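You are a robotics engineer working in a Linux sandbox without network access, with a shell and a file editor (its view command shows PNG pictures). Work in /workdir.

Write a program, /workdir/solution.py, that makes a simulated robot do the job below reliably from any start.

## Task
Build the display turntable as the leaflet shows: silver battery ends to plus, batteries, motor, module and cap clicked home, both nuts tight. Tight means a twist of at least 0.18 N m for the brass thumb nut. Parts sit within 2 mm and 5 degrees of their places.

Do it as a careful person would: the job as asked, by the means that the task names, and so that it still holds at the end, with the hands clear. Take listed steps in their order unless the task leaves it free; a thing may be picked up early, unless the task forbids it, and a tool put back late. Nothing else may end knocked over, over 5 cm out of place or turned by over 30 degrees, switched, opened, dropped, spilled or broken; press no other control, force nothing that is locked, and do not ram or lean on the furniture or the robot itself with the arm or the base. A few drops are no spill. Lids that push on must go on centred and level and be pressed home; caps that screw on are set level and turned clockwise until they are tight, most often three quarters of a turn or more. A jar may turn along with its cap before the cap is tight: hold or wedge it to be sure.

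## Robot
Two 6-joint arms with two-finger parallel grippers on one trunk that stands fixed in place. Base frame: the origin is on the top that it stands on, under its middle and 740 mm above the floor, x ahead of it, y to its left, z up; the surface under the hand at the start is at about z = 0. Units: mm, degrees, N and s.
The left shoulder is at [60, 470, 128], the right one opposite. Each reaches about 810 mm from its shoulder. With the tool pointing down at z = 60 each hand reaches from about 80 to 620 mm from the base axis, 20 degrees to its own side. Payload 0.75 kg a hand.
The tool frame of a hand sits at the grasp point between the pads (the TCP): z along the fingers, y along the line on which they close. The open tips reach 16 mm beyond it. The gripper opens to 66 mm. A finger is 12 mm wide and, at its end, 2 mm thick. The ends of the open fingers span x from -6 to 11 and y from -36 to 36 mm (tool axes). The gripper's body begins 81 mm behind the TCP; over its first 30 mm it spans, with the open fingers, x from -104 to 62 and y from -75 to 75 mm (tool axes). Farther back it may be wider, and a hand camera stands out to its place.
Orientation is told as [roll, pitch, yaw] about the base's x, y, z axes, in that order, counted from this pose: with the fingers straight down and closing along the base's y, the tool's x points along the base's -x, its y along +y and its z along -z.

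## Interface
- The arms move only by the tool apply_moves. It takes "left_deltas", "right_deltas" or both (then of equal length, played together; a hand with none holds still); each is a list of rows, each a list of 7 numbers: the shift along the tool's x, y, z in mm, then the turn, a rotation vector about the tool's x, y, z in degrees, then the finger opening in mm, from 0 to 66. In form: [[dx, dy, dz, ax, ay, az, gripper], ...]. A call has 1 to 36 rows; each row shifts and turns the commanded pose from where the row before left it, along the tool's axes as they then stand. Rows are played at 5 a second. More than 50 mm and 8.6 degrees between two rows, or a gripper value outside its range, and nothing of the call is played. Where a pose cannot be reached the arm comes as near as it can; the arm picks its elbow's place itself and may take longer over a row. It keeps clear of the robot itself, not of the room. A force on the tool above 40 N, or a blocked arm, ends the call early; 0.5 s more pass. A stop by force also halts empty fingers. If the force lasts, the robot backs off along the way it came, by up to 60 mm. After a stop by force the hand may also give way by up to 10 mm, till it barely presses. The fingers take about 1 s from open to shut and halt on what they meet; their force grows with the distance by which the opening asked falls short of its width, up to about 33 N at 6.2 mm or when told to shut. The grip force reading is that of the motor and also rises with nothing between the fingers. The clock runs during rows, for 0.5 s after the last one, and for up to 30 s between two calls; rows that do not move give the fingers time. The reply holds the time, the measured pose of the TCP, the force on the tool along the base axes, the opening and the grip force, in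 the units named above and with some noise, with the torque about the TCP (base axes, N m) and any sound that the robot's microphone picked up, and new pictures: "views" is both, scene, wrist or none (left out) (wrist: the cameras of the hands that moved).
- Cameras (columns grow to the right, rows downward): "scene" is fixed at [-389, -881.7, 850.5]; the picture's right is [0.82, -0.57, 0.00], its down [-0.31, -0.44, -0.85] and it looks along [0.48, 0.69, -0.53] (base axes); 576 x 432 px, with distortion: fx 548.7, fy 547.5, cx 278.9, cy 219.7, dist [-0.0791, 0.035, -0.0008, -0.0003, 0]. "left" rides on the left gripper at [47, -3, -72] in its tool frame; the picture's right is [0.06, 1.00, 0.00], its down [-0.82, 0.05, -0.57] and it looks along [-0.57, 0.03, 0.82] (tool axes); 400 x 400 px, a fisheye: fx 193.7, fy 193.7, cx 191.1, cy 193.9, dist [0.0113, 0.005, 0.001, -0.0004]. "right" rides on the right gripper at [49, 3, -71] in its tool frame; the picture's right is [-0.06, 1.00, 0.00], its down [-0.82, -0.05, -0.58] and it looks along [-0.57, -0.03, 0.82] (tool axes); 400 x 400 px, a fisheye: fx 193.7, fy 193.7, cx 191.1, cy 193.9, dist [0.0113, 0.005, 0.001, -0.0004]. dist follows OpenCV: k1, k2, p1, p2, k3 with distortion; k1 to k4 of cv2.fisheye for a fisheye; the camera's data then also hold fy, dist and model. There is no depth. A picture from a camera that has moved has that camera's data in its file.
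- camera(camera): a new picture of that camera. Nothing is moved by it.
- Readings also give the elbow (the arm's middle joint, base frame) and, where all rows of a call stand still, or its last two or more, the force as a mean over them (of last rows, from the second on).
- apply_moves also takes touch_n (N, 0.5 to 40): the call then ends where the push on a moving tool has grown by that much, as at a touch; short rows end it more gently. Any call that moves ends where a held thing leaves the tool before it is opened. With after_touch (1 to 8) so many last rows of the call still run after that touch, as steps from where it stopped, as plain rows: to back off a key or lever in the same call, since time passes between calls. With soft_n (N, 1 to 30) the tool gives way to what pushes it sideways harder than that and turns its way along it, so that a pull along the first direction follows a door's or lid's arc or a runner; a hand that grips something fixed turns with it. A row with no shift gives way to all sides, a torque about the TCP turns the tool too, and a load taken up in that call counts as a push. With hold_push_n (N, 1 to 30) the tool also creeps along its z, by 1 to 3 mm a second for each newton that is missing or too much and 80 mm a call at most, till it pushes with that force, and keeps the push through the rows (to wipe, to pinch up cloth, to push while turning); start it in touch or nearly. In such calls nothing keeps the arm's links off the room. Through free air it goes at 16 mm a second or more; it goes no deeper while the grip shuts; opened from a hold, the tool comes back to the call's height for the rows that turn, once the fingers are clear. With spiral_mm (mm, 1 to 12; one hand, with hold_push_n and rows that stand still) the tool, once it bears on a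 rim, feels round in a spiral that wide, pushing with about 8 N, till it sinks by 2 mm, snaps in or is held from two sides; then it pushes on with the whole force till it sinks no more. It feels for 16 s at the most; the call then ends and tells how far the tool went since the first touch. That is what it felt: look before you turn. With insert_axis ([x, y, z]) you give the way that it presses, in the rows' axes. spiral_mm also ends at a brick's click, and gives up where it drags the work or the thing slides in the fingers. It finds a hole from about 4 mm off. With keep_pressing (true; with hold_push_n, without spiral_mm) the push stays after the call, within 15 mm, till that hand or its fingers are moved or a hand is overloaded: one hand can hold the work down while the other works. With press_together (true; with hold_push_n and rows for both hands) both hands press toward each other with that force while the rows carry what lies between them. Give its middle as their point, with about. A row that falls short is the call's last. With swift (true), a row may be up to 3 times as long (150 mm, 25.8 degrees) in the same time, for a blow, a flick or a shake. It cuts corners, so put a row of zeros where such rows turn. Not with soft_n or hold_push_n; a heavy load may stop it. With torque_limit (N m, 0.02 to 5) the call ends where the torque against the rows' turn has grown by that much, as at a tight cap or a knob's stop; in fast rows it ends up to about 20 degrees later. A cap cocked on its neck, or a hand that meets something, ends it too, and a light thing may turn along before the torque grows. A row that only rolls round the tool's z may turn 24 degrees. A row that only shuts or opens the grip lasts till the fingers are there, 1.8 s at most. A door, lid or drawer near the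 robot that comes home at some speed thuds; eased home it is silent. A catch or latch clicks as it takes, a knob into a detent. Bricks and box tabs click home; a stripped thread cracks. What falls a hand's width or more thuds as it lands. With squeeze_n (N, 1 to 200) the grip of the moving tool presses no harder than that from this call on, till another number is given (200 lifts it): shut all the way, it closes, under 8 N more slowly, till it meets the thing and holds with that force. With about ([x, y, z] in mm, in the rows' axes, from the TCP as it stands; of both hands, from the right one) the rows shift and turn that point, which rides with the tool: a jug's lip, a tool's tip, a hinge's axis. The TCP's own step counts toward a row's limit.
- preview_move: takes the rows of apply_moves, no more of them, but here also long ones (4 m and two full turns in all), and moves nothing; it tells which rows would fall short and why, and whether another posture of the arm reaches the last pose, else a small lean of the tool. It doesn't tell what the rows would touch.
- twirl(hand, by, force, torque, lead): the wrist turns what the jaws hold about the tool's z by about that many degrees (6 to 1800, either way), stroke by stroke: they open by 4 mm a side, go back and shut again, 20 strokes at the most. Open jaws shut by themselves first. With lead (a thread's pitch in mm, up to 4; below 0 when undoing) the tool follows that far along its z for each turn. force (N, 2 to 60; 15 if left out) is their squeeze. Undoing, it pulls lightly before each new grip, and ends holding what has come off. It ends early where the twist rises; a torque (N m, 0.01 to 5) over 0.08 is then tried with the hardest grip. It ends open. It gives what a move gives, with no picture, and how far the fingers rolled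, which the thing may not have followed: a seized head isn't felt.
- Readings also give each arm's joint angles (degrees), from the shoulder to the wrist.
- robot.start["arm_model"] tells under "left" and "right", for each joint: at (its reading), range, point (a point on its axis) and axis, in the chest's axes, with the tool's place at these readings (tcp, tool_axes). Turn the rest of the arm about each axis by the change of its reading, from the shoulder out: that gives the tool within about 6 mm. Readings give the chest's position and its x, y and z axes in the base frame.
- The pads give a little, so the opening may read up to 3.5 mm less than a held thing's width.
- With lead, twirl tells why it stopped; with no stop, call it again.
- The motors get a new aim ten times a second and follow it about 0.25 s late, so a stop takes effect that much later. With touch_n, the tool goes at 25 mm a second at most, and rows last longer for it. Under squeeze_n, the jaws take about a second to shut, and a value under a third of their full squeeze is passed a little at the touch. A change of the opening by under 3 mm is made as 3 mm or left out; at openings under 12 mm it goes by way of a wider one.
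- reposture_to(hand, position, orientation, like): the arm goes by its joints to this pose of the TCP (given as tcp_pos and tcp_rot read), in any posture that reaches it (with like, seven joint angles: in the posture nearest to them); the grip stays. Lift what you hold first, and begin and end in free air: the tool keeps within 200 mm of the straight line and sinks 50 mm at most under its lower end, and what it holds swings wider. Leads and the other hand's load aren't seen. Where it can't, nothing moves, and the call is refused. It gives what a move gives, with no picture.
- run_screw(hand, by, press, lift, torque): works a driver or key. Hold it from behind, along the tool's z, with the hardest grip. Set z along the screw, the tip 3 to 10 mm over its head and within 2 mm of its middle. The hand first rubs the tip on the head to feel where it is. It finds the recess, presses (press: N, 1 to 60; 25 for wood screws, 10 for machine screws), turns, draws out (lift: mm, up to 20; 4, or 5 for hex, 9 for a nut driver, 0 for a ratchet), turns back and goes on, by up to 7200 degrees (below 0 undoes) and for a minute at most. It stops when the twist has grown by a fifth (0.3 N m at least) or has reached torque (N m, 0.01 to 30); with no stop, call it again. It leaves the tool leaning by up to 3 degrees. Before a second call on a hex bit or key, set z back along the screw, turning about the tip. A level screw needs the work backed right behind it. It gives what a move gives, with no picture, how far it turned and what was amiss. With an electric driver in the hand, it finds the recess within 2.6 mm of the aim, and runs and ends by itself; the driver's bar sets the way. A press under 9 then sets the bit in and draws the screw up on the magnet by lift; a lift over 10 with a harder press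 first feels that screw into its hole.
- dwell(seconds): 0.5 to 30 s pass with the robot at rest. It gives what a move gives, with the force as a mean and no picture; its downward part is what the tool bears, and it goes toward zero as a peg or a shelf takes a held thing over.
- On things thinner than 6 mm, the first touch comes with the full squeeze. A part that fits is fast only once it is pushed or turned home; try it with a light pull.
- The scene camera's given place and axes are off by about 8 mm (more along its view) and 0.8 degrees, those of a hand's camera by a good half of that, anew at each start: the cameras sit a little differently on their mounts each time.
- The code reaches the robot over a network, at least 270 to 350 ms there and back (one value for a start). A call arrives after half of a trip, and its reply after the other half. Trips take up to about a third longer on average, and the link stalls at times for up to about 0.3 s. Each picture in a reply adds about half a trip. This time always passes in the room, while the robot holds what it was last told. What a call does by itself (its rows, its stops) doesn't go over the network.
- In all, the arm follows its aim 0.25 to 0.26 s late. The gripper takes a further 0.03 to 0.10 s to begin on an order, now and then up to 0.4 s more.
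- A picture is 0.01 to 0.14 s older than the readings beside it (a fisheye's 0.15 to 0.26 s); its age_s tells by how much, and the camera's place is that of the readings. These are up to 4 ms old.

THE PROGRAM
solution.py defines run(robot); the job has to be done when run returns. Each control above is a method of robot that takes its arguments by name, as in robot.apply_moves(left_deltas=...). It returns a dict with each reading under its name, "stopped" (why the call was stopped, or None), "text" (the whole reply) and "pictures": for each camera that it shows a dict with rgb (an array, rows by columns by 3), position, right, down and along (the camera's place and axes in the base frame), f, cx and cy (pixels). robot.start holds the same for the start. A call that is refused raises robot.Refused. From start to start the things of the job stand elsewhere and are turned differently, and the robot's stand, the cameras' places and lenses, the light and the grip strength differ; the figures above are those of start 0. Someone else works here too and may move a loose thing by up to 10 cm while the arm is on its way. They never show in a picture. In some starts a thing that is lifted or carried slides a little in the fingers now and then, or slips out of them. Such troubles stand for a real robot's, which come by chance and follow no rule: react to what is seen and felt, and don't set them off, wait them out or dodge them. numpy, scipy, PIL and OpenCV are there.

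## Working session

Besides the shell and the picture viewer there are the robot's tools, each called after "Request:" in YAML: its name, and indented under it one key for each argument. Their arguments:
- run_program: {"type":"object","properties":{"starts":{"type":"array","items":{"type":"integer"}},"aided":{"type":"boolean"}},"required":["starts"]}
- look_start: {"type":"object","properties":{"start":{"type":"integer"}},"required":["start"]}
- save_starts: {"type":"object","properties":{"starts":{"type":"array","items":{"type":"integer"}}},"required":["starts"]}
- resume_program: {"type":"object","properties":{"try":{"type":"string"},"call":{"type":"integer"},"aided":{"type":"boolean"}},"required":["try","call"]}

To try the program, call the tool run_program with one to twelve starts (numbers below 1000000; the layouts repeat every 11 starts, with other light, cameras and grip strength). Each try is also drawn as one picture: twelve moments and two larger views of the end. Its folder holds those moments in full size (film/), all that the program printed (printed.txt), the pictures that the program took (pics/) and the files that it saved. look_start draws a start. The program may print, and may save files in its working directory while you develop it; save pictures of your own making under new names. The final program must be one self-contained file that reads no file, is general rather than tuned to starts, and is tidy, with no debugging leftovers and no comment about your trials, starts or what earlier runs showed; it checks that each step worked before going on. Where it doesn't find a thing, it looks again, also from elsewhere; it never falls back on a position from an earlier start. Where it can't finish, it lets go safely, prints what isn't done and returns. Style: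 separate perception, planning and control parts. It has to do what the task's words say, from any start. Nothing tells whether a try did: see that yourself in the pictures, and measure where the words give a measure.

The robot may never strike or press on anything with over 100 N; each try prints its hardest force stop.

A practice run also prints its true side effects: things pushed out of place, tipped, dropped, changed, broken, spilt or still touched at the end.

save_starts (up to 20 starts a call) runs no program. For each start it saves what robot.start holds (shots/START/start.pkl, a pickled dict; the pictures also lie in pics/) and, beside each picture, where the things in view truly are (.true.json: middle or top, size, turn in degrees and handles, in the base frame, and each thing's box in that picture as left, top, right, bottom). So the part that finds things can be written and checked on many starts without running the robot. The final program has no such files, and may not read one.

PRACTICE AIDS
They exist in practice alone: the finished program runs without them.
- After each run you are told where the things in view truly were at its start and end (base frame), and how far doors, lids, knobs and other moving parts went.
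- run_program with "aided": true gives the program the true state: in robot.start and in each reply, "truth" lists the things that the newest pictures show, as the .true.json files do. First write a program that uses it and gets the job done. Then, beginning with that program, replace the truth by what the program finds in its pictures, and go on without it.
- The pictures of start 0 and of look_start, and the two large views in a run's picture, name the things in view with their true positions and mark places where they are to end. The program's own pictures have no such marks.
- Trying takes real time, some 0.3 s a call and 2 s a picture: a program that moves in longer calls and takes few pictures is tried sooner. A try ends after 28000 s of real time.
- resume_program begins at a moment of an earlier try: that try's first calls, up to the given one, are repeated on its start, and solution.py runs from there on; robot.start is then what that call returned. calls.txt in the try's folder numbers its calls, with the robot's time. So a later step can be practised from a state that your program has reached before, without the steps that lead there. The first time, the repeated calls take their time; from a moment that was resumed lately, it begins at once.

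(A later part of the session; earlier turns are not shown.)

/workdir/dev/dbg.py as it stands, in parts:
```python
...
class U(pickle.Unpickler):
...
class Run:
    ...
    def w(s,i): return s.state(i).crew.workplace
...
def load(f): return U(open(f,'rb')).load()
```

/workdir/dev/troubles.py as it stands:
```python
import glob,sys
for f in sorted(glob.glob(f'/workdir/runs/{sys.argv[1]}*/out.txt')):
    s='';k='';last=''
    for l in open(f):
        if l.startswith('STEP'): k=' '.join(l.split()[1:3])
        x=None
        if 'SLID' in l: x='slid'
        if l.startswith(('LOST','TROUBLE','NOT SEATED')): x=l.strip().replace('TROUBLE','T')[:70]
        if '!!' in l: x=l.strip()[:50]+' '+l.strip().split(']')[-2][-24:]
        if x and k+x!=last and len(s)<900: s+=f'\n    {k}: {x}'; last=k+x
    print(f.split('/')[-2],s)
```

```bash
cd /workdir; cat src/20_kit.py
```

```text
# =====================================================================================
# The kit: its parts, their places as the leaflet shows them, and the workplace
# =====================================================================================

BOARD_TOP = 10.0
BOARD_SIZE = np.array([300.0, 800.0])
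DECK = 19.0
POST_TOP = 68.0
STUD_TOP = 83.0
STUDS = [(-58.0, 78.0), (58.0, -78.0)]
HOLDERS = [(18.0, 61.1), (-20.0, 61.1)]
SOCKET = (54.0, 19.8)
MOTOR_RING = (-36.2, -10.0)
SHAFTS = {"white": (-28.45, -40.05, 39.0), "yellow": (-1.0, -54.55, 44.0),
          "blue": (18.0, -30.0, 49.0), "red": (0.0, 0.0, 54.0)}
PIN_LENGTH = 16.0


def chassis_shape():
    paint = DECK + 0.15
    solids = [box((150.3, 190.4), 13, 18.2, edges="tsbo"),
              box((22.6, 36.3), paint, paint, SOCKET, "t"),
              box((18.6, 32.3), paint, paint, SOCKET, "t"),
              rod(8.9, paint, paint, (SOCKET[0], SOCKET[1] - 8.1), "t"),
              rod(32, DECK, DECK + 8.3, MOTOR_RING, "")]
    for x, y in HOLDERS:
        solids += [box((8.7, 8.7), paint, paint, (x, 26.6), "t"),
                   box((12.8, 52), DECK, 22.6, (x, y), "")]
        solids += [box((14.6, 3), DECK, 35, (x, y + end), "tso") for end in (27.8, -27.8)]
        solids += [box((21, 6.3), DECK, 30.2, (x, y + end), "") for end in (18, -18)]
    for x, y, top in SHAFTS.values():
        solids += [rod(8.8, DECK, top, (x, y)), rod(4, top, top + PIN_LENGTH, (x, y), "")]
    for x, y in itertools.product((58, -58), (78, -78)):
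        solids.append(rod(11.75, DECK, POST_TOP, (x, y), "ts"))
    solids += [rod(6, POST_TOP, STUD_TOP, at, "") for at in STUDS]
    return Shape(solids, spacing=2.5, swell=0.001)


CHASSIS = chassis_shape()

PLATE_TOP = POST_TOP + 4
SEATS = 51.3 * circle(12)[[3, 7, 11], :2]
PLATE_HOLES = [(78.0, 58.0), (-78.0, -58.0)]


def plate_shape():
    solids = [box((190, 150), 0, 3, edges="tbo", clear=True), rod(40, 3, 14.5, edges="tb"),
              rod(16, 14.5, 14.5, edges="t")]
    solids += [rod(19.6, 3, 6, at, "t") for at in SEATS] + [rod(14, 6, 6, at, "t") for at in SEATS]
    return Shape(solids, spacing=2.5)


def ring(radius, height):
    return radius * circle(8) + height * Z


@dataclass(frozen=True, eq=False)
class Kind:
    """A kind of part. Its frame stands at the middle of its underside."""
    name: str
    shape: Shape
    spots: dict           # points of it by their paint; it is searched for by the first paint
    patch: float          # radius of the patch of that paint
    width: float          # between the jaws
    tips: float           # height of the fingertips when it is gripped
    guide: float          # height over its seat at which it meets what it goes on
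    overhang: float = 0   # how much higher than that the shaft stands which it goes over
    length: float = 0     # along x, if it is long and so has only four sides to be gripped by
    symmetry: int = 24    # in so many turns it fits its seat
    waist: float = 0      # height of the middle of its body, if that looks the same upside down
    crown: tuple = None   # where it is pressed, if it has to click home
    marks: Shape = None   # what shows more sharply between the jaws than its outline
    post: Shape = None    # what it goes on, in its seat's frame, if that has to be sighted by itself

    @property
    def paint(self):
        return next(iter(self.spots))

    @property
    def patch_middle(self):
        return np.mean(self.spots[self.paint], 0)

    @property
    def clicks(self):
        return self.crown is not None

    @property
    def is_round(self):
        return self.symmetry > 1

    @property
    def grip_turns(self):
        return 4 if self.length else 24

    @property
    def radius(self):
        return np.linalg.norm(self.shape.skin[:, :2], axis=1).max()

    @property
    def is_large(self):
        return self.radius > 50

    @property
    def viewing_distance(self):
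        return 120 if self.is_large else 70

    @property
    def height(self):
        return self.shape.skin[:, 2].max()

    def tolerates(self, error):
        """Whether it counts as seated if pictures show it off its seat by that six-vector."""
        limits = {"ball": (5, 5, 5, 180), "nut": (3.5, 1.5, 10, 15)}
        across, below, above, angle = limits.get(self.name, (2.5, 3, 3, 6))
        turned = tilt_of(nudge(error)) if self.is_round else length(error[3:])
        return abs(error[:2]).max() < across and -below < error[2] < above and turned < angle

    def tipped(self, tilt, yaw):
        """Its pose on the ground with its middle over the origin, its side at that yaw tipped toward x."""
        frame = pitch(tilt) @ spin(-yaw) @ shift(0, 0, -self.height / 2)
        return moved(frame, -carry(frame, self.shape.skin)[:, 2].min() * Z)

    def face(self, closing):
        """The normal of the faces on which jaws bear that close along about that direction of its frame."""
        return unit(closing * (abs(closing) == abs(closing).max() if self.length else X + Y))

    def span(self, grip):
        """Its width between the jaws of a hand at that pose in its frame."""
        return self.length if self.length and abs(grip[0, 1]) > 0.7 else self.width


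def gear(paint, diameter, name):
    bore = rod(4.2, 14, 14, edges="t")
    shape = Shape([rod(diameter, 0, 3.8, edges="tbo"), rod(13, 3.8, 14, edges="t"), bore], grain=1.0)
    return Kind(name, shape, {paint: ring(16, 3.8)}, 24, 13, 5.5, PIN_LENGTH,
                marks=Shape([rod(13, 3.8, 14, edges=""), bore], spacing=0.6))


RED_SHAFT = [rod(13.6, 3.6, 31), rod(11, 31, 48.7, edges=""), rod(5, 48.7, 58, edges="ts")]
SQUARE_SHAFT = Shape([box((8.8, 8.8), 31, 48.7, edges="ts"), RED_SHAFT[-1]])
STUD = Shape([rod(11.75, POST_TOP - PLATE_TOP, POST_TOP - PLATE_TOP, edges="t"),
              rod(6, 0, STUD_TOP - PLATE_TOP, edges="ts")], spacing=0.6)
SQUARE_HOLE = Shape([rod(34.3, 5, 16.5, edges=""), box((10.1, 10.1), 16.5, 16.5, edges="t")], spacing=0.6)

BATTERY = Kind(
    "battery", LaidShape(Shape([rod(14, -24.3, 8.8), rod(14, 8.8, 24.4, edges="ts")]), 7),
    {"green": [(-18, 0, 7), (-8, 0, 7), (2, 0, 7)], "pale": [(15, 0, 7), (19, 0, 7)]},
    10, 14, 3.6, 8, length=49.5, symmetry=1, crown=(0, 0, 14))
MODULE = Kind(
    "module", Shape([box((31.7, 17.7), 0, 14.6), rod(9.9, 14.6, 17.5, (8, 0), "t")]),
    {"teal": [(x, y, 12) for x in (-10, -3) for y in (-4, 4)], "pale": [(8, 0, 17.5)]},
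    13, 18, 4.5, 7, length=32, symmetry=1, waist=7.3, crown=(-7, 0, 14.6))
MOTOR = Kind(
    "motor", Shape([rod(24.6, 0, 18), rod(14.2, 18, 25, edges="t")]),
    {"yellow": ring(3, 22.5), "steel": ring(10.5, 18)}, 7, 25, 12, 9, crown=(0, 0, 25))
MOTOR_BODY = replace(MOTOR, spots={"pale": ring(10.5, 9)}, patch=12)  # all that may show of a fallen motor
WHITE = gear("pale", 47.8, "white gear")
YELLOW = gear("yellow", 47.5, "yellow gear")
BLUE = gear("blue", 49.35, "blue gear")
RED = Kind(
    "red gear", Shape([rod(56.6, 0, 3.6, edges="tbo"), *RED_SHAFT], grain=0.5),
    {"red": ring(19, 3.6)}, 28, 14, 15, PIN_LENGTH, marks=Shape(RED_SHAFT, spacing=0.6))
PLATE = Kind(
    "top plate", plate_shape(), {"black": ring(14, 14.5)}, 20, 40, 4.5, 15,
    overhang=29, symmetry=1)
NUT = Kind(
    "nut", Shape([rod(25.5, 4.2, 13), rod(14, 0, 4.2, edges="sb"),
                  rod(6.6, 13, 13, edges="t"), rod(6.6, 0, 0, edges="b")]),
    {"yellow": ring(10, 13)}, 13, 26, 4.0, STUD_TOP - PLATE_TOP, waist=8.6, post=STUD)
BALL = Kind(
    "ball", Shape([Solid("ball", 0, 0, 1.75, 12.25, (10.5, 10.5), "")]),
    {"pale": ring(2, 7)}, 5.5, 14, 3.8, 4)
PLATTER = Kind(
    "platter", Shape([rod(139.7, 0, 5, edges="tbo"), rod(131.8, 5, 5, edges="t"),
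                      rod(119.6, 5, 5, edges="t"), rod(34.3, 5, 16.5, edges="t"),
                      SQUARE_HOLE.solids[1]], spacing=2.0),
    {"black": ring(42, 5), "pale": ring(63, 5)}, 60, 34, 6.5, 18, overhang=9, symmetry=4)
CAP = Kind("cap", Shape([rod(21, 0, 13.5)]), {"pale": ring(5, 13.5)}, 11, 22, 4.0, 10,
           crown=(0, 0, 13.5))

PLATE_SEAT = shift(0, 0, PLATE_TOP - 3) @ spin(-90)
LEAFLET = [
    *((BATTERY, shift(x, y, 23.2) @ spin(-90)) for x, y in HOLDERS),
    (MODULE, shift(*SOCKET, DECK) @ spin(-90)),
    (MOTOR, shift(*MOTOR_RING, DECK)),
    *((kind, shift(x, y, top + 1))
      for kind, (x, y, top) in zip((WHITE, YELLOW, BLUE, RED), SHAFTS.values())),
    (PLATE, PLATE_SEAT),
    *((NUT, shift(x, y, PLATE_TOP)) for x, y in STUDS),
    *((BALL, PLATE_SEAT @ shift(x, y, 3)) for x, y in SEATS),
    (PLATTER, shift(0, 0, PLATE_TOP + 14)),
    (CAP, shift(0, 0, PLATE_TOP + 30.5)),
]
```

```bash
cd /workdir/dev; cat dbg.py | head -60; cat t238.py | head -40; cat ed.py
```

```text
"""helpers for full runs: R=Run('029_start14'); R.pic(n) -> Picture of call n; R.w(step)"""
from tools import *
import glob,pickle,lib
KINDS={k.name:k for k,_ in LEAFLET}
class U(pickle.Unpickler):
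    def persistent_load(s,i): return None if i[0]=='robot' else getattr(lib,i[1]) if i[0]=='class' else KINDS[i[1]]
class Run:
    def __init__(s,run,lo=0,hi=10**9):
        s.dir=glob.glob(f'/workdir/runs/{run}*')[0]; s.log={}; s.notes=[]
        with open(s.dir+'/log.pkl','rb') as f:
            while True:
                try: e=pickle.load(f)
                except (EOFError,pickle.UnpicklingError): break
                if e["name"].startswith("note"): s.notes.append(e)
                elif lo<=e["n"]<=hi and e["reply"]: s.log[e["n"]]=e
                if e['n']>hi: break
        s.b=s.state(min(int(p.split('_')[-1][:-4]) for p in glob.glob(s.dir+'/state_*.pkl')))
        s.arms={a.side:a for a in s.b.crew.arms}
    def state(s,i): return U(open(f'{s.dir}/state_{i}.pkl','rb')).load()
    def w(s,i): return s.state(i).crew.workplace
    def pic(s,n):
        r=s.log[n]['reply']; side=[k for k in r['pictures'] if k in s.arms][0]; a=s.arms[side]; a._take(r); p=a.picture(); p.side=side; p.n=n; p.truth=r.get('truth'); return p
    def pics(s,lo=0,hi=10**9): return [s.pic(n) for n,e in s.log.items() if lo<=n<=hi and n and e['reply'].get('pictures')]
    def hand(s,n,side): a=s.arms[side]; a._take(s.log[n]['reply']); return a.hand
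class Pk(pickle.Pickler):
    def persistent_id(s,o): return ('kind',o.name) if isinstance(o,Kind) else None
def save(o,f): Pk(open(f,'wb')).dump(o)
def load(f): return U(open(f,'rb')).load()
import glob,re,numpy as np
from dbg import *
good=[];bad=[]
for f in sorted(sum((glob.glob(f'/workdir/runs/{r}*/out.txt') for r in ('039','040','041','043','045')),[])):
    if '045_start97' in f and 0: continue
    d=f[:-8]; z=None; L=[]
    for l in list(open(f))+['STEP 0 x']:
        if l.startswith(('STEP','PLAN')):
            if L:
                for h,zz in L[:-1]: bad.append((round(h+zz,1),h,d[-3:]))
                (bad if ns else good).append((round(sum(L[-1]),1),L[-1][0],d[-3:]))
            L=[]; ns=False; on=l.startswith('PLAN nut') and l.strip().endswith(') None')
        if l.startswith('STEP'):
            i=int(l.split()[1]); z=None
            if i in (9,10): w=U(open(f'{d}/state_{i}.pkl','rb')).load().crew.workplace; z=w.chassis[2,3]-w.mat[2,3]
        if z is None: continue
        if l.startswith('  chassis'):
            v=[float(x) for x in l.replace('[',' ').replace(']',' ').split()[1:]]
            if v[6]>0.42 and v[7]>120: z+=v[2]
        if l.startswith('  down') and on: L.append((round(float(l.split()[1]),1),z))
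        if l.startswith('NOT SEATED'): ns=True
print(np.percentile([g[0] for g in good],[0,10,50,90,100]).round(1), np.std([g[0] for g in good]).round(2), np.std([g[1] for g in good]).round(2))
print([tuple(map(str,g)) for g in sorted(good)[-10:]]); print([tuple(map(str,g)) for g in sorted(bad)])
def sub(path, old, new, count=1):
    path='/workdir/src/'+path+'.py' if '/' not in path else path
    s=open(path).read()
    assert s.count(old)>=1, (path, old)
    assert count!=1 or s.count(old)==1, (path, old, s.count(old))
    open(path,'w').write(s.replace(old,new))
def block(path, start, end, new):
    """replaces from `start` up to (not including) `end`"""
    path='/workdir/src/'+path+'.py' if '/' not in path else path
    s=open(path).read()
    assert s.count(start)==1, (start, s.count(start))
    i=s.index(start); j=len(s) if end is None else s.index(end,i+len(start))
    open(path,'w').write(s[:i]+new+s[j:])
```

```bash
cd /workdir/dev; cat > t240.py <<'E'
import glob,numpy as np
from dbg import *
Z_={i:[] for i in range(16)}
for d in sorted(sum((glob.glob(f'/workdir/runs/{r}*') for r in ('039','041','043','045')),[])):
    for i in range(16):
        try: w=U(open(f'{d}/state_{i}.pkl','rb')).load().crew.workplace
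        except Exception: continue
        Z_[i].append(w.chassis[2,3]-w.mat[2,3])
for i,v in Z_.items(): print(i,len(v),np.percentile(v,[0,10,50,90,100]).round(1))
E
python3 t240.py; cat t236.py | head -30
```

```text
0 46 [0. 0. 0. 0. 0.]
1 46 [-0.3 -0.2 -0.   0.2  0.3]
2 46 [-0.5 -0.2  0.1  0.3  0.4]
3 46 [-0.5 -0.3 -0.1 -0.   0.2]
4 44 [-0.3 -0.2  0.1  0.3  0.4]
5 44 [-0.2 -0.1  0.1  0.2  0.3]
6 44 [-0.4 -0.3  0.1  0.2  0.4]
7 44 [-0.4 -0.2 -0.   0.1  0.2]
8 44 [-0.3 -0.1 -0.   0.1  0.2]
9 44 [-0.3 -0.1 -0.   0.1  0.2]
10 44 [-0.4  0.1  0.5  0.9  1.2]
11 44 [-0.5 -0.3  0.1  0.6  1.1]
12 43 [-0.7 -0.5 -0.2  0.   0.5]
13 43 [-0.5 -0.4 -0.1  0.3  0.7]
14 43 [-0.6 -0.3  0.1  0.4  0.8]
15 43 [-0.5 -0.4 -0.   0.3  0.6]
import glob,re
rows=[]
for f in sorted(sum((glob.glob(f'/workdir/runs/{r}*/out.txt') for r in ('039','040','041','043','045')),[])):
    cur=None; step=None
    for l in list(open(f))+['STEP x x']:
        if l.startswith('STEP'): step=l.split()[1]
        if l.startswith(('STEP','PLAN')):
            if cur and cur['downs']: rows.append(cur)
            cur=None
        if l.startswith('PLAN nut') and l.strip().endswith(') None'):
            cur=dict(run=f.split('/')[-2],step=step,lean=float(re.search(r'\((?:np.float64\()?([\d.]+)',l).group(1)),side=l.split()[2],posts=[],downs=[],bad=False)
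        if cur:
            if l.startswith('  post'): cur['posts'].append((float(l.split()[-2]),int(l.split()[-1])))
            if l.startswith('  down'): cur['downs'].append(round(float(l.split()[1]),1))
            if l.startswith('NOT SEATED'): cur['bad']=True
print(len(rows))
import collections
print(collections.Counter((round(r['lean']/7)*7, r['posts'][0][0]>0.33 and r['posts'][0][1]>24, len(r['downs'])>1 or r['bad']) for r in rows))
for r in rows:
    if len(r['downs'])>1 or r['bad'] or r['posts'][0][1]<25: print(r['run'],r['step'],r['side'],r['lean'],r['posts'][:3],r['downs'],r['bad'])
print(sorted(r['downs'][-1] for r in rows if not r['bad'])[-25:]); print(sorted(d for r in rows for d in r['downs'][:-1]))
```

```bash
cd /workdir/dev; cat t233.py; grep -n "inspect\|TROUBLE\|PLAN" ../runs/045_start100/out.txt | tail -12 | cut -c1-420
```

```text
from dbg import *
import lib; lib.log=lambda *a:None
R=Run('045_start100',0,1); b=R.state(1); w=b.crew.workplace; arm=b.crew.arms[0]; arm.meets_own_body=lambda f:False
part=[p for p in w.loose if p.kind is BATTERY][0]; print(part.position, heading(part.pose[:3,0]), carry(inverse(w.mat),part.position), w.mat[:3,3], [ (p.kind.name,p.position.round()) for p in w.loose if length(p.position-part.position)<90])
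for z in (part.position[2],-1.3):
  part.pose[2,3]=z
  if z==-1.3: part.pose[:2,3]=198,199.6
  for yaw in (0,90,180,270):
    print(yaw,[round(hand_clearance(w,part.pose@grip_of(BATTERY,yaw,lean),BATTERY.span(grip_of(BATTERY,yaw,0))+9,part),1) for lean in LEANS[:9]], [round(strain(arm,part.pose@grip_of(BATTERY,yaw,lean)),1) for lean in LEANS[:3]])
  for yaw in (0,90,180,270):
    g=grip_of(BATTERY,yaw,0); print(yaw,[round(hand_clearance(w,part.pose@g@s,BATTERY.span(g)+9,part),1) for s in SKEWS])
693:PLAN ball left 1.66 (7.0, 14) None
723:  inspect right [('platter', [416.9, -111.3, 9.5], 0, np.float64(0.79)), ('cap', [319.7, -152.0, 10.2], 0, np.float64(0.67))]
725:PLAN platter right 5.53 (7.0, 34) (array([127.,  75.,   0.]), 0.0)
739:TROUBLE dropped
741:  inspect right [('platter', [403.3, -98.9, 9.8], 0, np.float64(0.8)), ('cap', [319.0, -151.2, 9.5], 0, np.float64(0.73))]
743:PLAN platter right 5.53 (6.0, 34) (array([127.,  75.,   0.]), 0.0)
767:  inspect left [('platter', [129.6, 80.6, -3.0], 0, np.float64(0.69))]
769:PLAN platter left 0.06 (0.0, 34) None
809:  inspect right [('cap', [318.7, -151.8, 10.3], 0, np.float64(0.65))]
812:PLAN cap right 5.04 (0.0, 22) (array([175., -30.,   0.]), 0.0)
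835:  inspect left [('cap', [175.4, -27.5, -4.8], 0, np.float64(0.44))]
839:PLAN cap left 1.46 (0.0, 22) None
```

```bash
cd /workdir/dev; python3 troubles.py 045 | cut -c1-250 | tail -40; python3 t233.py
```

```text
    9 nut: T dropped
    9 nut: LOST nut [337.54  72.52 119.28] [-43.83 -47.23   0.17]
    9 nut: NOT SEATED?
    9 nut: T the nut has not stayed in its seat
    9 nut: T the chassis is not where it was
    9 nut: !! 1143 ['stopped in row 28 (left hand): the force  [283.92 139.97 164.92
    9 nut: T the left arm stopped: stopped in row 28 (left hand): the force on th
    9 nut: T the chassis is not where it was
045_start98 
    0 battery: !! 62 ['heard: thud'] [351.03  73.6  121.42] 0.00  [351.03  73.6  121.42
    0 battery: T dropped
    0 battery: LOST battery [351.03  73.6  121.42] [ 40.66 117.63   0.  ]
    3 motor: !! 195 ['heard: thud'] [300.17  34.7  128.23] 0.00  [300.17  34.7  128.23
    3 motor: T dropped
    3 motor: LOST motor [300.17  34.7  128.23] [-9.15 74.99  0.13]
    3 motor: slid
    8 top: T dropped
    8 top: LOST top plate [362.45 341.9  140.76] [ 51.35 382.98   0.05]
    9 nut: !! 669 ['stopped in row 7 (left hand): the torque   [251.88  40.94  94.69
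    10 nut: !! 711 ['heard: thud'] [ 344.74 -145.69  124.54] 0 [ 344.74 -145.69  124.54
    10 nut: T dropped
    10 nut: LOST nut [ 344.74 -145.69  124.54] [  36.89 -107.67   -0.49]
    10 nut: !! 808 ['stopped in row 9 (right hand): the torque [ 365.82 -117.55   94.97
    14 platter: !! 970 ['heard: thud'] [ 380.5  -200.4   149.08] 0 [ 380.5  -200.4   149.08
045_start99 
    0 battery: T the battery is not where it was seen
    0 battery: T dropped
    0 battery: LOST battery [291.82 181.47 139.93] [-16.66  74.95   0.  ]
    0 battery: !! 130 ['stopped in row 2 (left hand): the held th  [205.23 527.55  20.87
    0 battery: T the left arm stopped: stopped in row 2 (left hand): the held thing l
    3 motor: !! 306 ['heard: thud'] [259.87 250.6  145.42] 0.00  [259.87 250.6  145.42
    3 motor: T dropped
    3 motor: LOST motor [259.87 250.6  145.42] [-48.69 141.97   0.43]
    8 top: !! 614 ['heard: thud'] [352.52 190.24 155.04] 0.00  [352.52 190.24 155.04
    8 top: T dropped
    8 top: LOST top plate [352.52 190.24 155.04] [43.73 81.21 -0.08]
    9 nut: T dropped
    9 nut: LOST nut [257.   200.34 126.88] [-51.8   92.28  -0.08]
    9 nut: !! 786 ['stopped in row 8 (left hand): the torque   [250.08 187.56  93.77
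    10 nut: !! 916 ['stopped in row 7 (left hand): the torque   [365.46  31.51  93.24
[199.78 199.54   0.57] -87.5980676610433 [-157.07   88.77    0.57] [358.14 113.1    0.  ] [('ball', array([201., 173.,  -0.])), ('nut', array([253., 143.,   9.])), ('battery', array([200., 200.,   1.])), ('ball', array([240., 242.,  11.]))]
0 [-4.3, -4.3, -4.3, -4.2, -4.3, -4.2, -4.4, -4.1, -4.4] [0.0, 0.2, 0.2]
90 [-2.6, -2.8, -2.8, -3.1, -3.1, -7.1, -3.2, -5.0, -2.9] [0.2, 0.4, 0.4]
180 [-4.4, -4.3, -4.4, -4.2, -4.4, -4.1, -4.4, -4.1, -4.4] [2.1, 2.2, 2.3]
270 [-2.7, -2.8, -2.8, -3.0, -3.2, -2.9, -3.4, -2.6, -7.8] [0.6, 0.8, 0.8]
0 [-4.4, -4.3, -4.5, -5.9, -7.0, -1.3, -1.5, -1.5]
90 [-4.3, -4.4, -2.0, -5.4, -2.1, -2.8, -2.3, -5.6]
180 [-4.4, -4.3, -1.3, -1.5, -1.5, -7.2, -4.7, -4.7]
270 [-4.3, -4.4, -4.0, -2.3, -5.7, -2.6, -5.5, -2.2]
0 [-5.3, -5.3, -5.2, -5.3, -5.0, -5.3, -5.0, -5.3, -5.0] [0.0, 0.2, 0.2]
90 [-3.4, -3.8, -3.4, -3.4, -3.1, -7.6, -2.7, -6.4, -3.2] [0.2, 0.4, 0.4]
180 [-5.3, -5.2, -5.3, -5.0, -5.3, -5.0, -5.3, -5.0, -5.3] [2.1, 2.3, 2.3]
270 [-3.1, -3.1, -3.1, -2.8, -3.1, -2.9, -3.2, -3.3, -7.7] [0.6, 0.8, 0.8]
0 [-5.8, -5.8, -6.3, -6.2, -8.8, -3.1, -3.1, -3.2]
90 [-5.6, -5.7, -3.9, -6.0, -4.0, -4.0, -4.2, -6.4]
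180 [-5.8, -5.8, -3.1, -3.2, -3.1, -6.3, -6.2, -6.2]
270 [-5.9, -5.7, -4.0, -4.2, -6.3, -3.9, -6.1, -4.0]
```

```bash
cd /workdir/dev; grep -n "STEP [0-2] \|inspect\|TROUBLE\|PLAN" ../runs/045_start100/out.txt | head -24 | cut -c1-330; for s in 91 92 93 94 95 96 97 98 99 100 101; do echo $s $(tail -2 ../runs/045_start$s/printed.txt | cut -c1-100| tr '\n' ' '); done
```

```text
6:STEP 0 battery call 45 sim 179.30 wall 125.47 cpu 23.85
7:  inspect left [('battery', [302.3, 252.3, 9.6], 0, np.float64(0.67)), ('battery', [197.9, 199.5, -1.3], 0, np.float64(0.53)), ('nut', [252.6, 142.7, 8.9], 0, np.float64(0.74)), ('ball', [229.9, 305.2, 12.3], 0, np.float64(0.48)), ('ball', [202.3, 92.7, -0.1], 0, np.float64(0.46)), ('ball', [240.1, 242.5, 10.1], 0, np.float64(
9:PLAN battery left inf False None
10:TROUBLE no way to grip the battery is free
11:  inspect left [('battery', [200.8, 201.3, 2.4], 0, np.float64(0.62)), ('battery', [303.0, 251.6, 9.8], 0, np.float64(0.6)), ('ball', [230.1, 304.9, 10.1], 0, np.float64(0.62)), ('ball', [239.9, 241.2, 10.3], 0, np.float64(0.53))]
12:PLAN battery left 1.32 (7.0, 14) None
25:TROUBLE dropped
27:  inspect left [('battery', [300.9, 253.0, 9.1], 0, np.float64(0.66)), ('battery', [199.8, 199.5, 0.6], 0, np.float64(0.59)), ('ball', [240.0, 241.7, 11.4], 0, np.float64(0.6)), ('ball', [230.0, 306.6, 9.7], 0, np.float64(0.52))]
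28:PLAN battery left 1.32 (7.0, 14) None
61:STEP 1 battery call 107 sim 347.50 wall 247.60 cpu 44.54
62:  inspect left [('battery', [197.8, 199.4, -1.9], 0, np.float64(0.59)), ('nut', [253.0, 142.3, 8.0], 0, np.float64(0.75)), ('ball', [230.7, 306.9, 9.9], 0, np.float64(0.55)), ('ball', [240.0, 242.6, 8.6], 0, np.float64(0.43))]
63:PLAN battery left inf False None
64:TROUBLE no way to grip the battery is free
65:  inspect left [('battery', [198.2, 199.8, -0.9], 0, np.float64(0.56)), ('nut', [252.8, 143.2, 9.4], 0, np.float64(0.74)), ('ball', [240.4, 242.8, 11.1], 0, np.float64(0.48)), ('ball', [232.8, 308.4, 9.9], 0, np.float64(0.46)), ('ball', [202.6, 91.6, 0.2], 0, np.float64(0.42))]
66:PLAN battery left inf False None
67:TROUBLE no way to grip the battery is free
68:  inspect left [('battery', [197.9, 199.6, -1.0], 0, np.float64(0.58)), ('nut', [252.7, 142.6, 8.9], 0, np.float64(0.73)), ('ball', [231.3, 307.2, 10.2], 0, np.float64(0.56)), ('ball', [240.0, 242.6, 9.3], 0, np.float64(0.51)), ('ball', [201.9, 92.4, 0.3], 0, np.float64(0.38))]
69:PLAN battery left inf False None
70:TROUBLE no way to grip the battery is free
71:  inspect left [('battery', [198.1, 199.8, -1.3], 0, np.float64(0.52)), ('nut', [253.0, 142.6, 8.7], 0, np.float64(0.76)), ('ball', [240.4, 242.7, 10.4], 0, np.float64(0.51)), ('ball', [230.4, 305.6, 12.6], 0, np.float64(0.47)), ('ball', [202.2, 91.6, 0.1], 0, np.float64(0.37))]
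73:PLAN battery left inf False None
74:TROUBLE no way to grip the battery is free
75:  inspect left [('battery', [198.2, 199.7, -1.1], 0, np.float64(0.55)), ('nut', [252.7, 143.0, 9.1], 0, np.float64(0.76)), ('ball', [231.4, 306.6, 9.9], 0, np.float64(0.53)), ('ball', [240.2, 242.8, 10.2], 0, np.float64(0.47)), ('ball', [202.3, 90.7, 0.2], 0, np.float64(0.4))]
76:PLAN battery left inf False None
91 Trying again: dropped. Trying again: dropped.
92 Trying again: dropped. Trying again: dropped.
93 Trying again: dropped. Trying again: dropped.
94 Trying again: dropped. Trying again: dropped.
95 Trying again: the ball has moved. Trying again: dropped.
96 Trying again: dropped. Trying again: the platter does not go into its place.
97 Stopped: the fingers do not get down to the ball. Not done: ball, ball, ball, platter, cap
98 Trying again: dropped. Trying again: dropped.
99 Trying again: no way to grip the cap is free. FAILED cap
100 Trying again: dropped. Trying again: dropped.
101 Trying again: dropped. Trying again: dropped.
```

```bash
cd /workdir/dev; grep -n "STEP\|TROUBLE\|PLAN\|tight\|!!\|LOST\|NOT" ../runs/045_start97/out.txt | sed -n '/STEP 9/,$p' | head -50 | cut -c1-230
```

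```text
801:STEP 9 nut call 936 sim 1735.60 wall 1301.32 cpu 105.83
804:PLAN nut left 0.76 (0.0, 26) None
817:TROUBLE dropped
818:LOST nut [337.54  72.52 119.28] [-43.83 -47.23   0.17]
822:PLAN nut left 4.65 (14.0, 26) None
966:NOT SEATED?
968:TROUBLE the nut has not stayed in its seat
971:PLAN nut left 7.43 (13.0, 26) None
972:  tight travel 83.82 [340.09   2.19 110.68] [331.86   5.71  74.28] 410.24 7.82 6.82
990:  tight travel 41.54 [331.73   6.29  56.05] [316.49 195.83 126.51] 244.34 3.01 5.26
994:TROUBLE the chassis is not where it was
1009:PLAN nut left 1.52 (0.0, 26) None
1020:  !! 1143 ['stopped in row 28 (left hand): the force on the tool passed its limit at 40 N (the readings are from after the stop); the commanded pose is now the measured one'] [283.92 139.97 164.92] 24.30
1021:TROUBLE the left arm stopped: stopped in row 28 (left hand): the force on the tool passed its limit at 40 N (the readings are from after the stop); the commanded pose is now the measured one
1036:PLAN nut left 1.52 (0.0, 26) None
1051:TROUBLE the chassis is not where it was
1065:PLAN nut left 1.52 (0.0, 26) None
1080:TROUBLE the chassis is not where it was
1096:PLAN nut left 1.52 (0.0, 26) None
1120:TROUBLE the chassis is not where it was
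1135:PLAN nut left 1.52 (0.0, 26) None
1150:TROUBLE the chassis is not where it was
1165:STEP 10 nut call 1303 sim 2481.00 wall 1799.99 cpu 157.93
1168:PLAN nut left 1.92 (7.0, 26) None
1207:NOT SEATED?
1209:TROUBLE the nut has not stayed in its seat
1212:PLAN nut left 32.03 (133.0, 26) (array([188.66,  -6.14,  15.11]), 102.0)
1213:  tight travel 75.26 [206.61 139.24  70.73] [189.63 143.42  62.21] 276.07 13.04 12.04
1223:  tight travel 15.00 [188.36 141.29  48.83] [183.29  -6.09  52.  ] 380.81 10.11 9.11
1224:TROUBLE the left arm finds no clear way to [183.  -6.  52.]
1238:PLAN nut left 33.19 (133.0, 26) (array([188.66,  -6.14,  15.16]), 102.0)
1264:PLAN nut right 9.80 (62.0, 26) (array([196.15, -30.  ,   3.07]), 25.999999999999996)
1289:PLAN nut left 1.92 (7.0, 26) None
1324:NOT SEATED?
1326:TROUBLE the nut has not stayed in its seat
1330:PLAN nut left inf False None
1331:TROUBLE no way to grip the nut is free
1335:PLAN nut left inf False None
1336:TROUBLE no way to grip the nut is free
1340:PLAN nut left inf False None
1341:TROUBLE no way to grip the nut is free
1343:STEP 11 ball call 1486 sim 2949.70 wall 2085.34 cpu 235.84
1347:TROUBLE the ball is not where it was seen
1349:PLAN ball left 1.60 (7.0, 14) None
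1363:TROUBLE the chassis is not where it was
1376:PLAN ball left 1.40 (6.0, 14) None
1386:TROUBLE the ball has moved
1389:TROUBLE the ball is not where it was seen
1392:PLAN ball left 1.40 (6.0, 14) None
1394:  !! 1543 ['stopped in row 3 (left hand): the force on the tool passed its limit at 51 N (the readings are from after the stop); the commanded pose is now the measured one'] [368.39 279.11  89.85] 30.00
```

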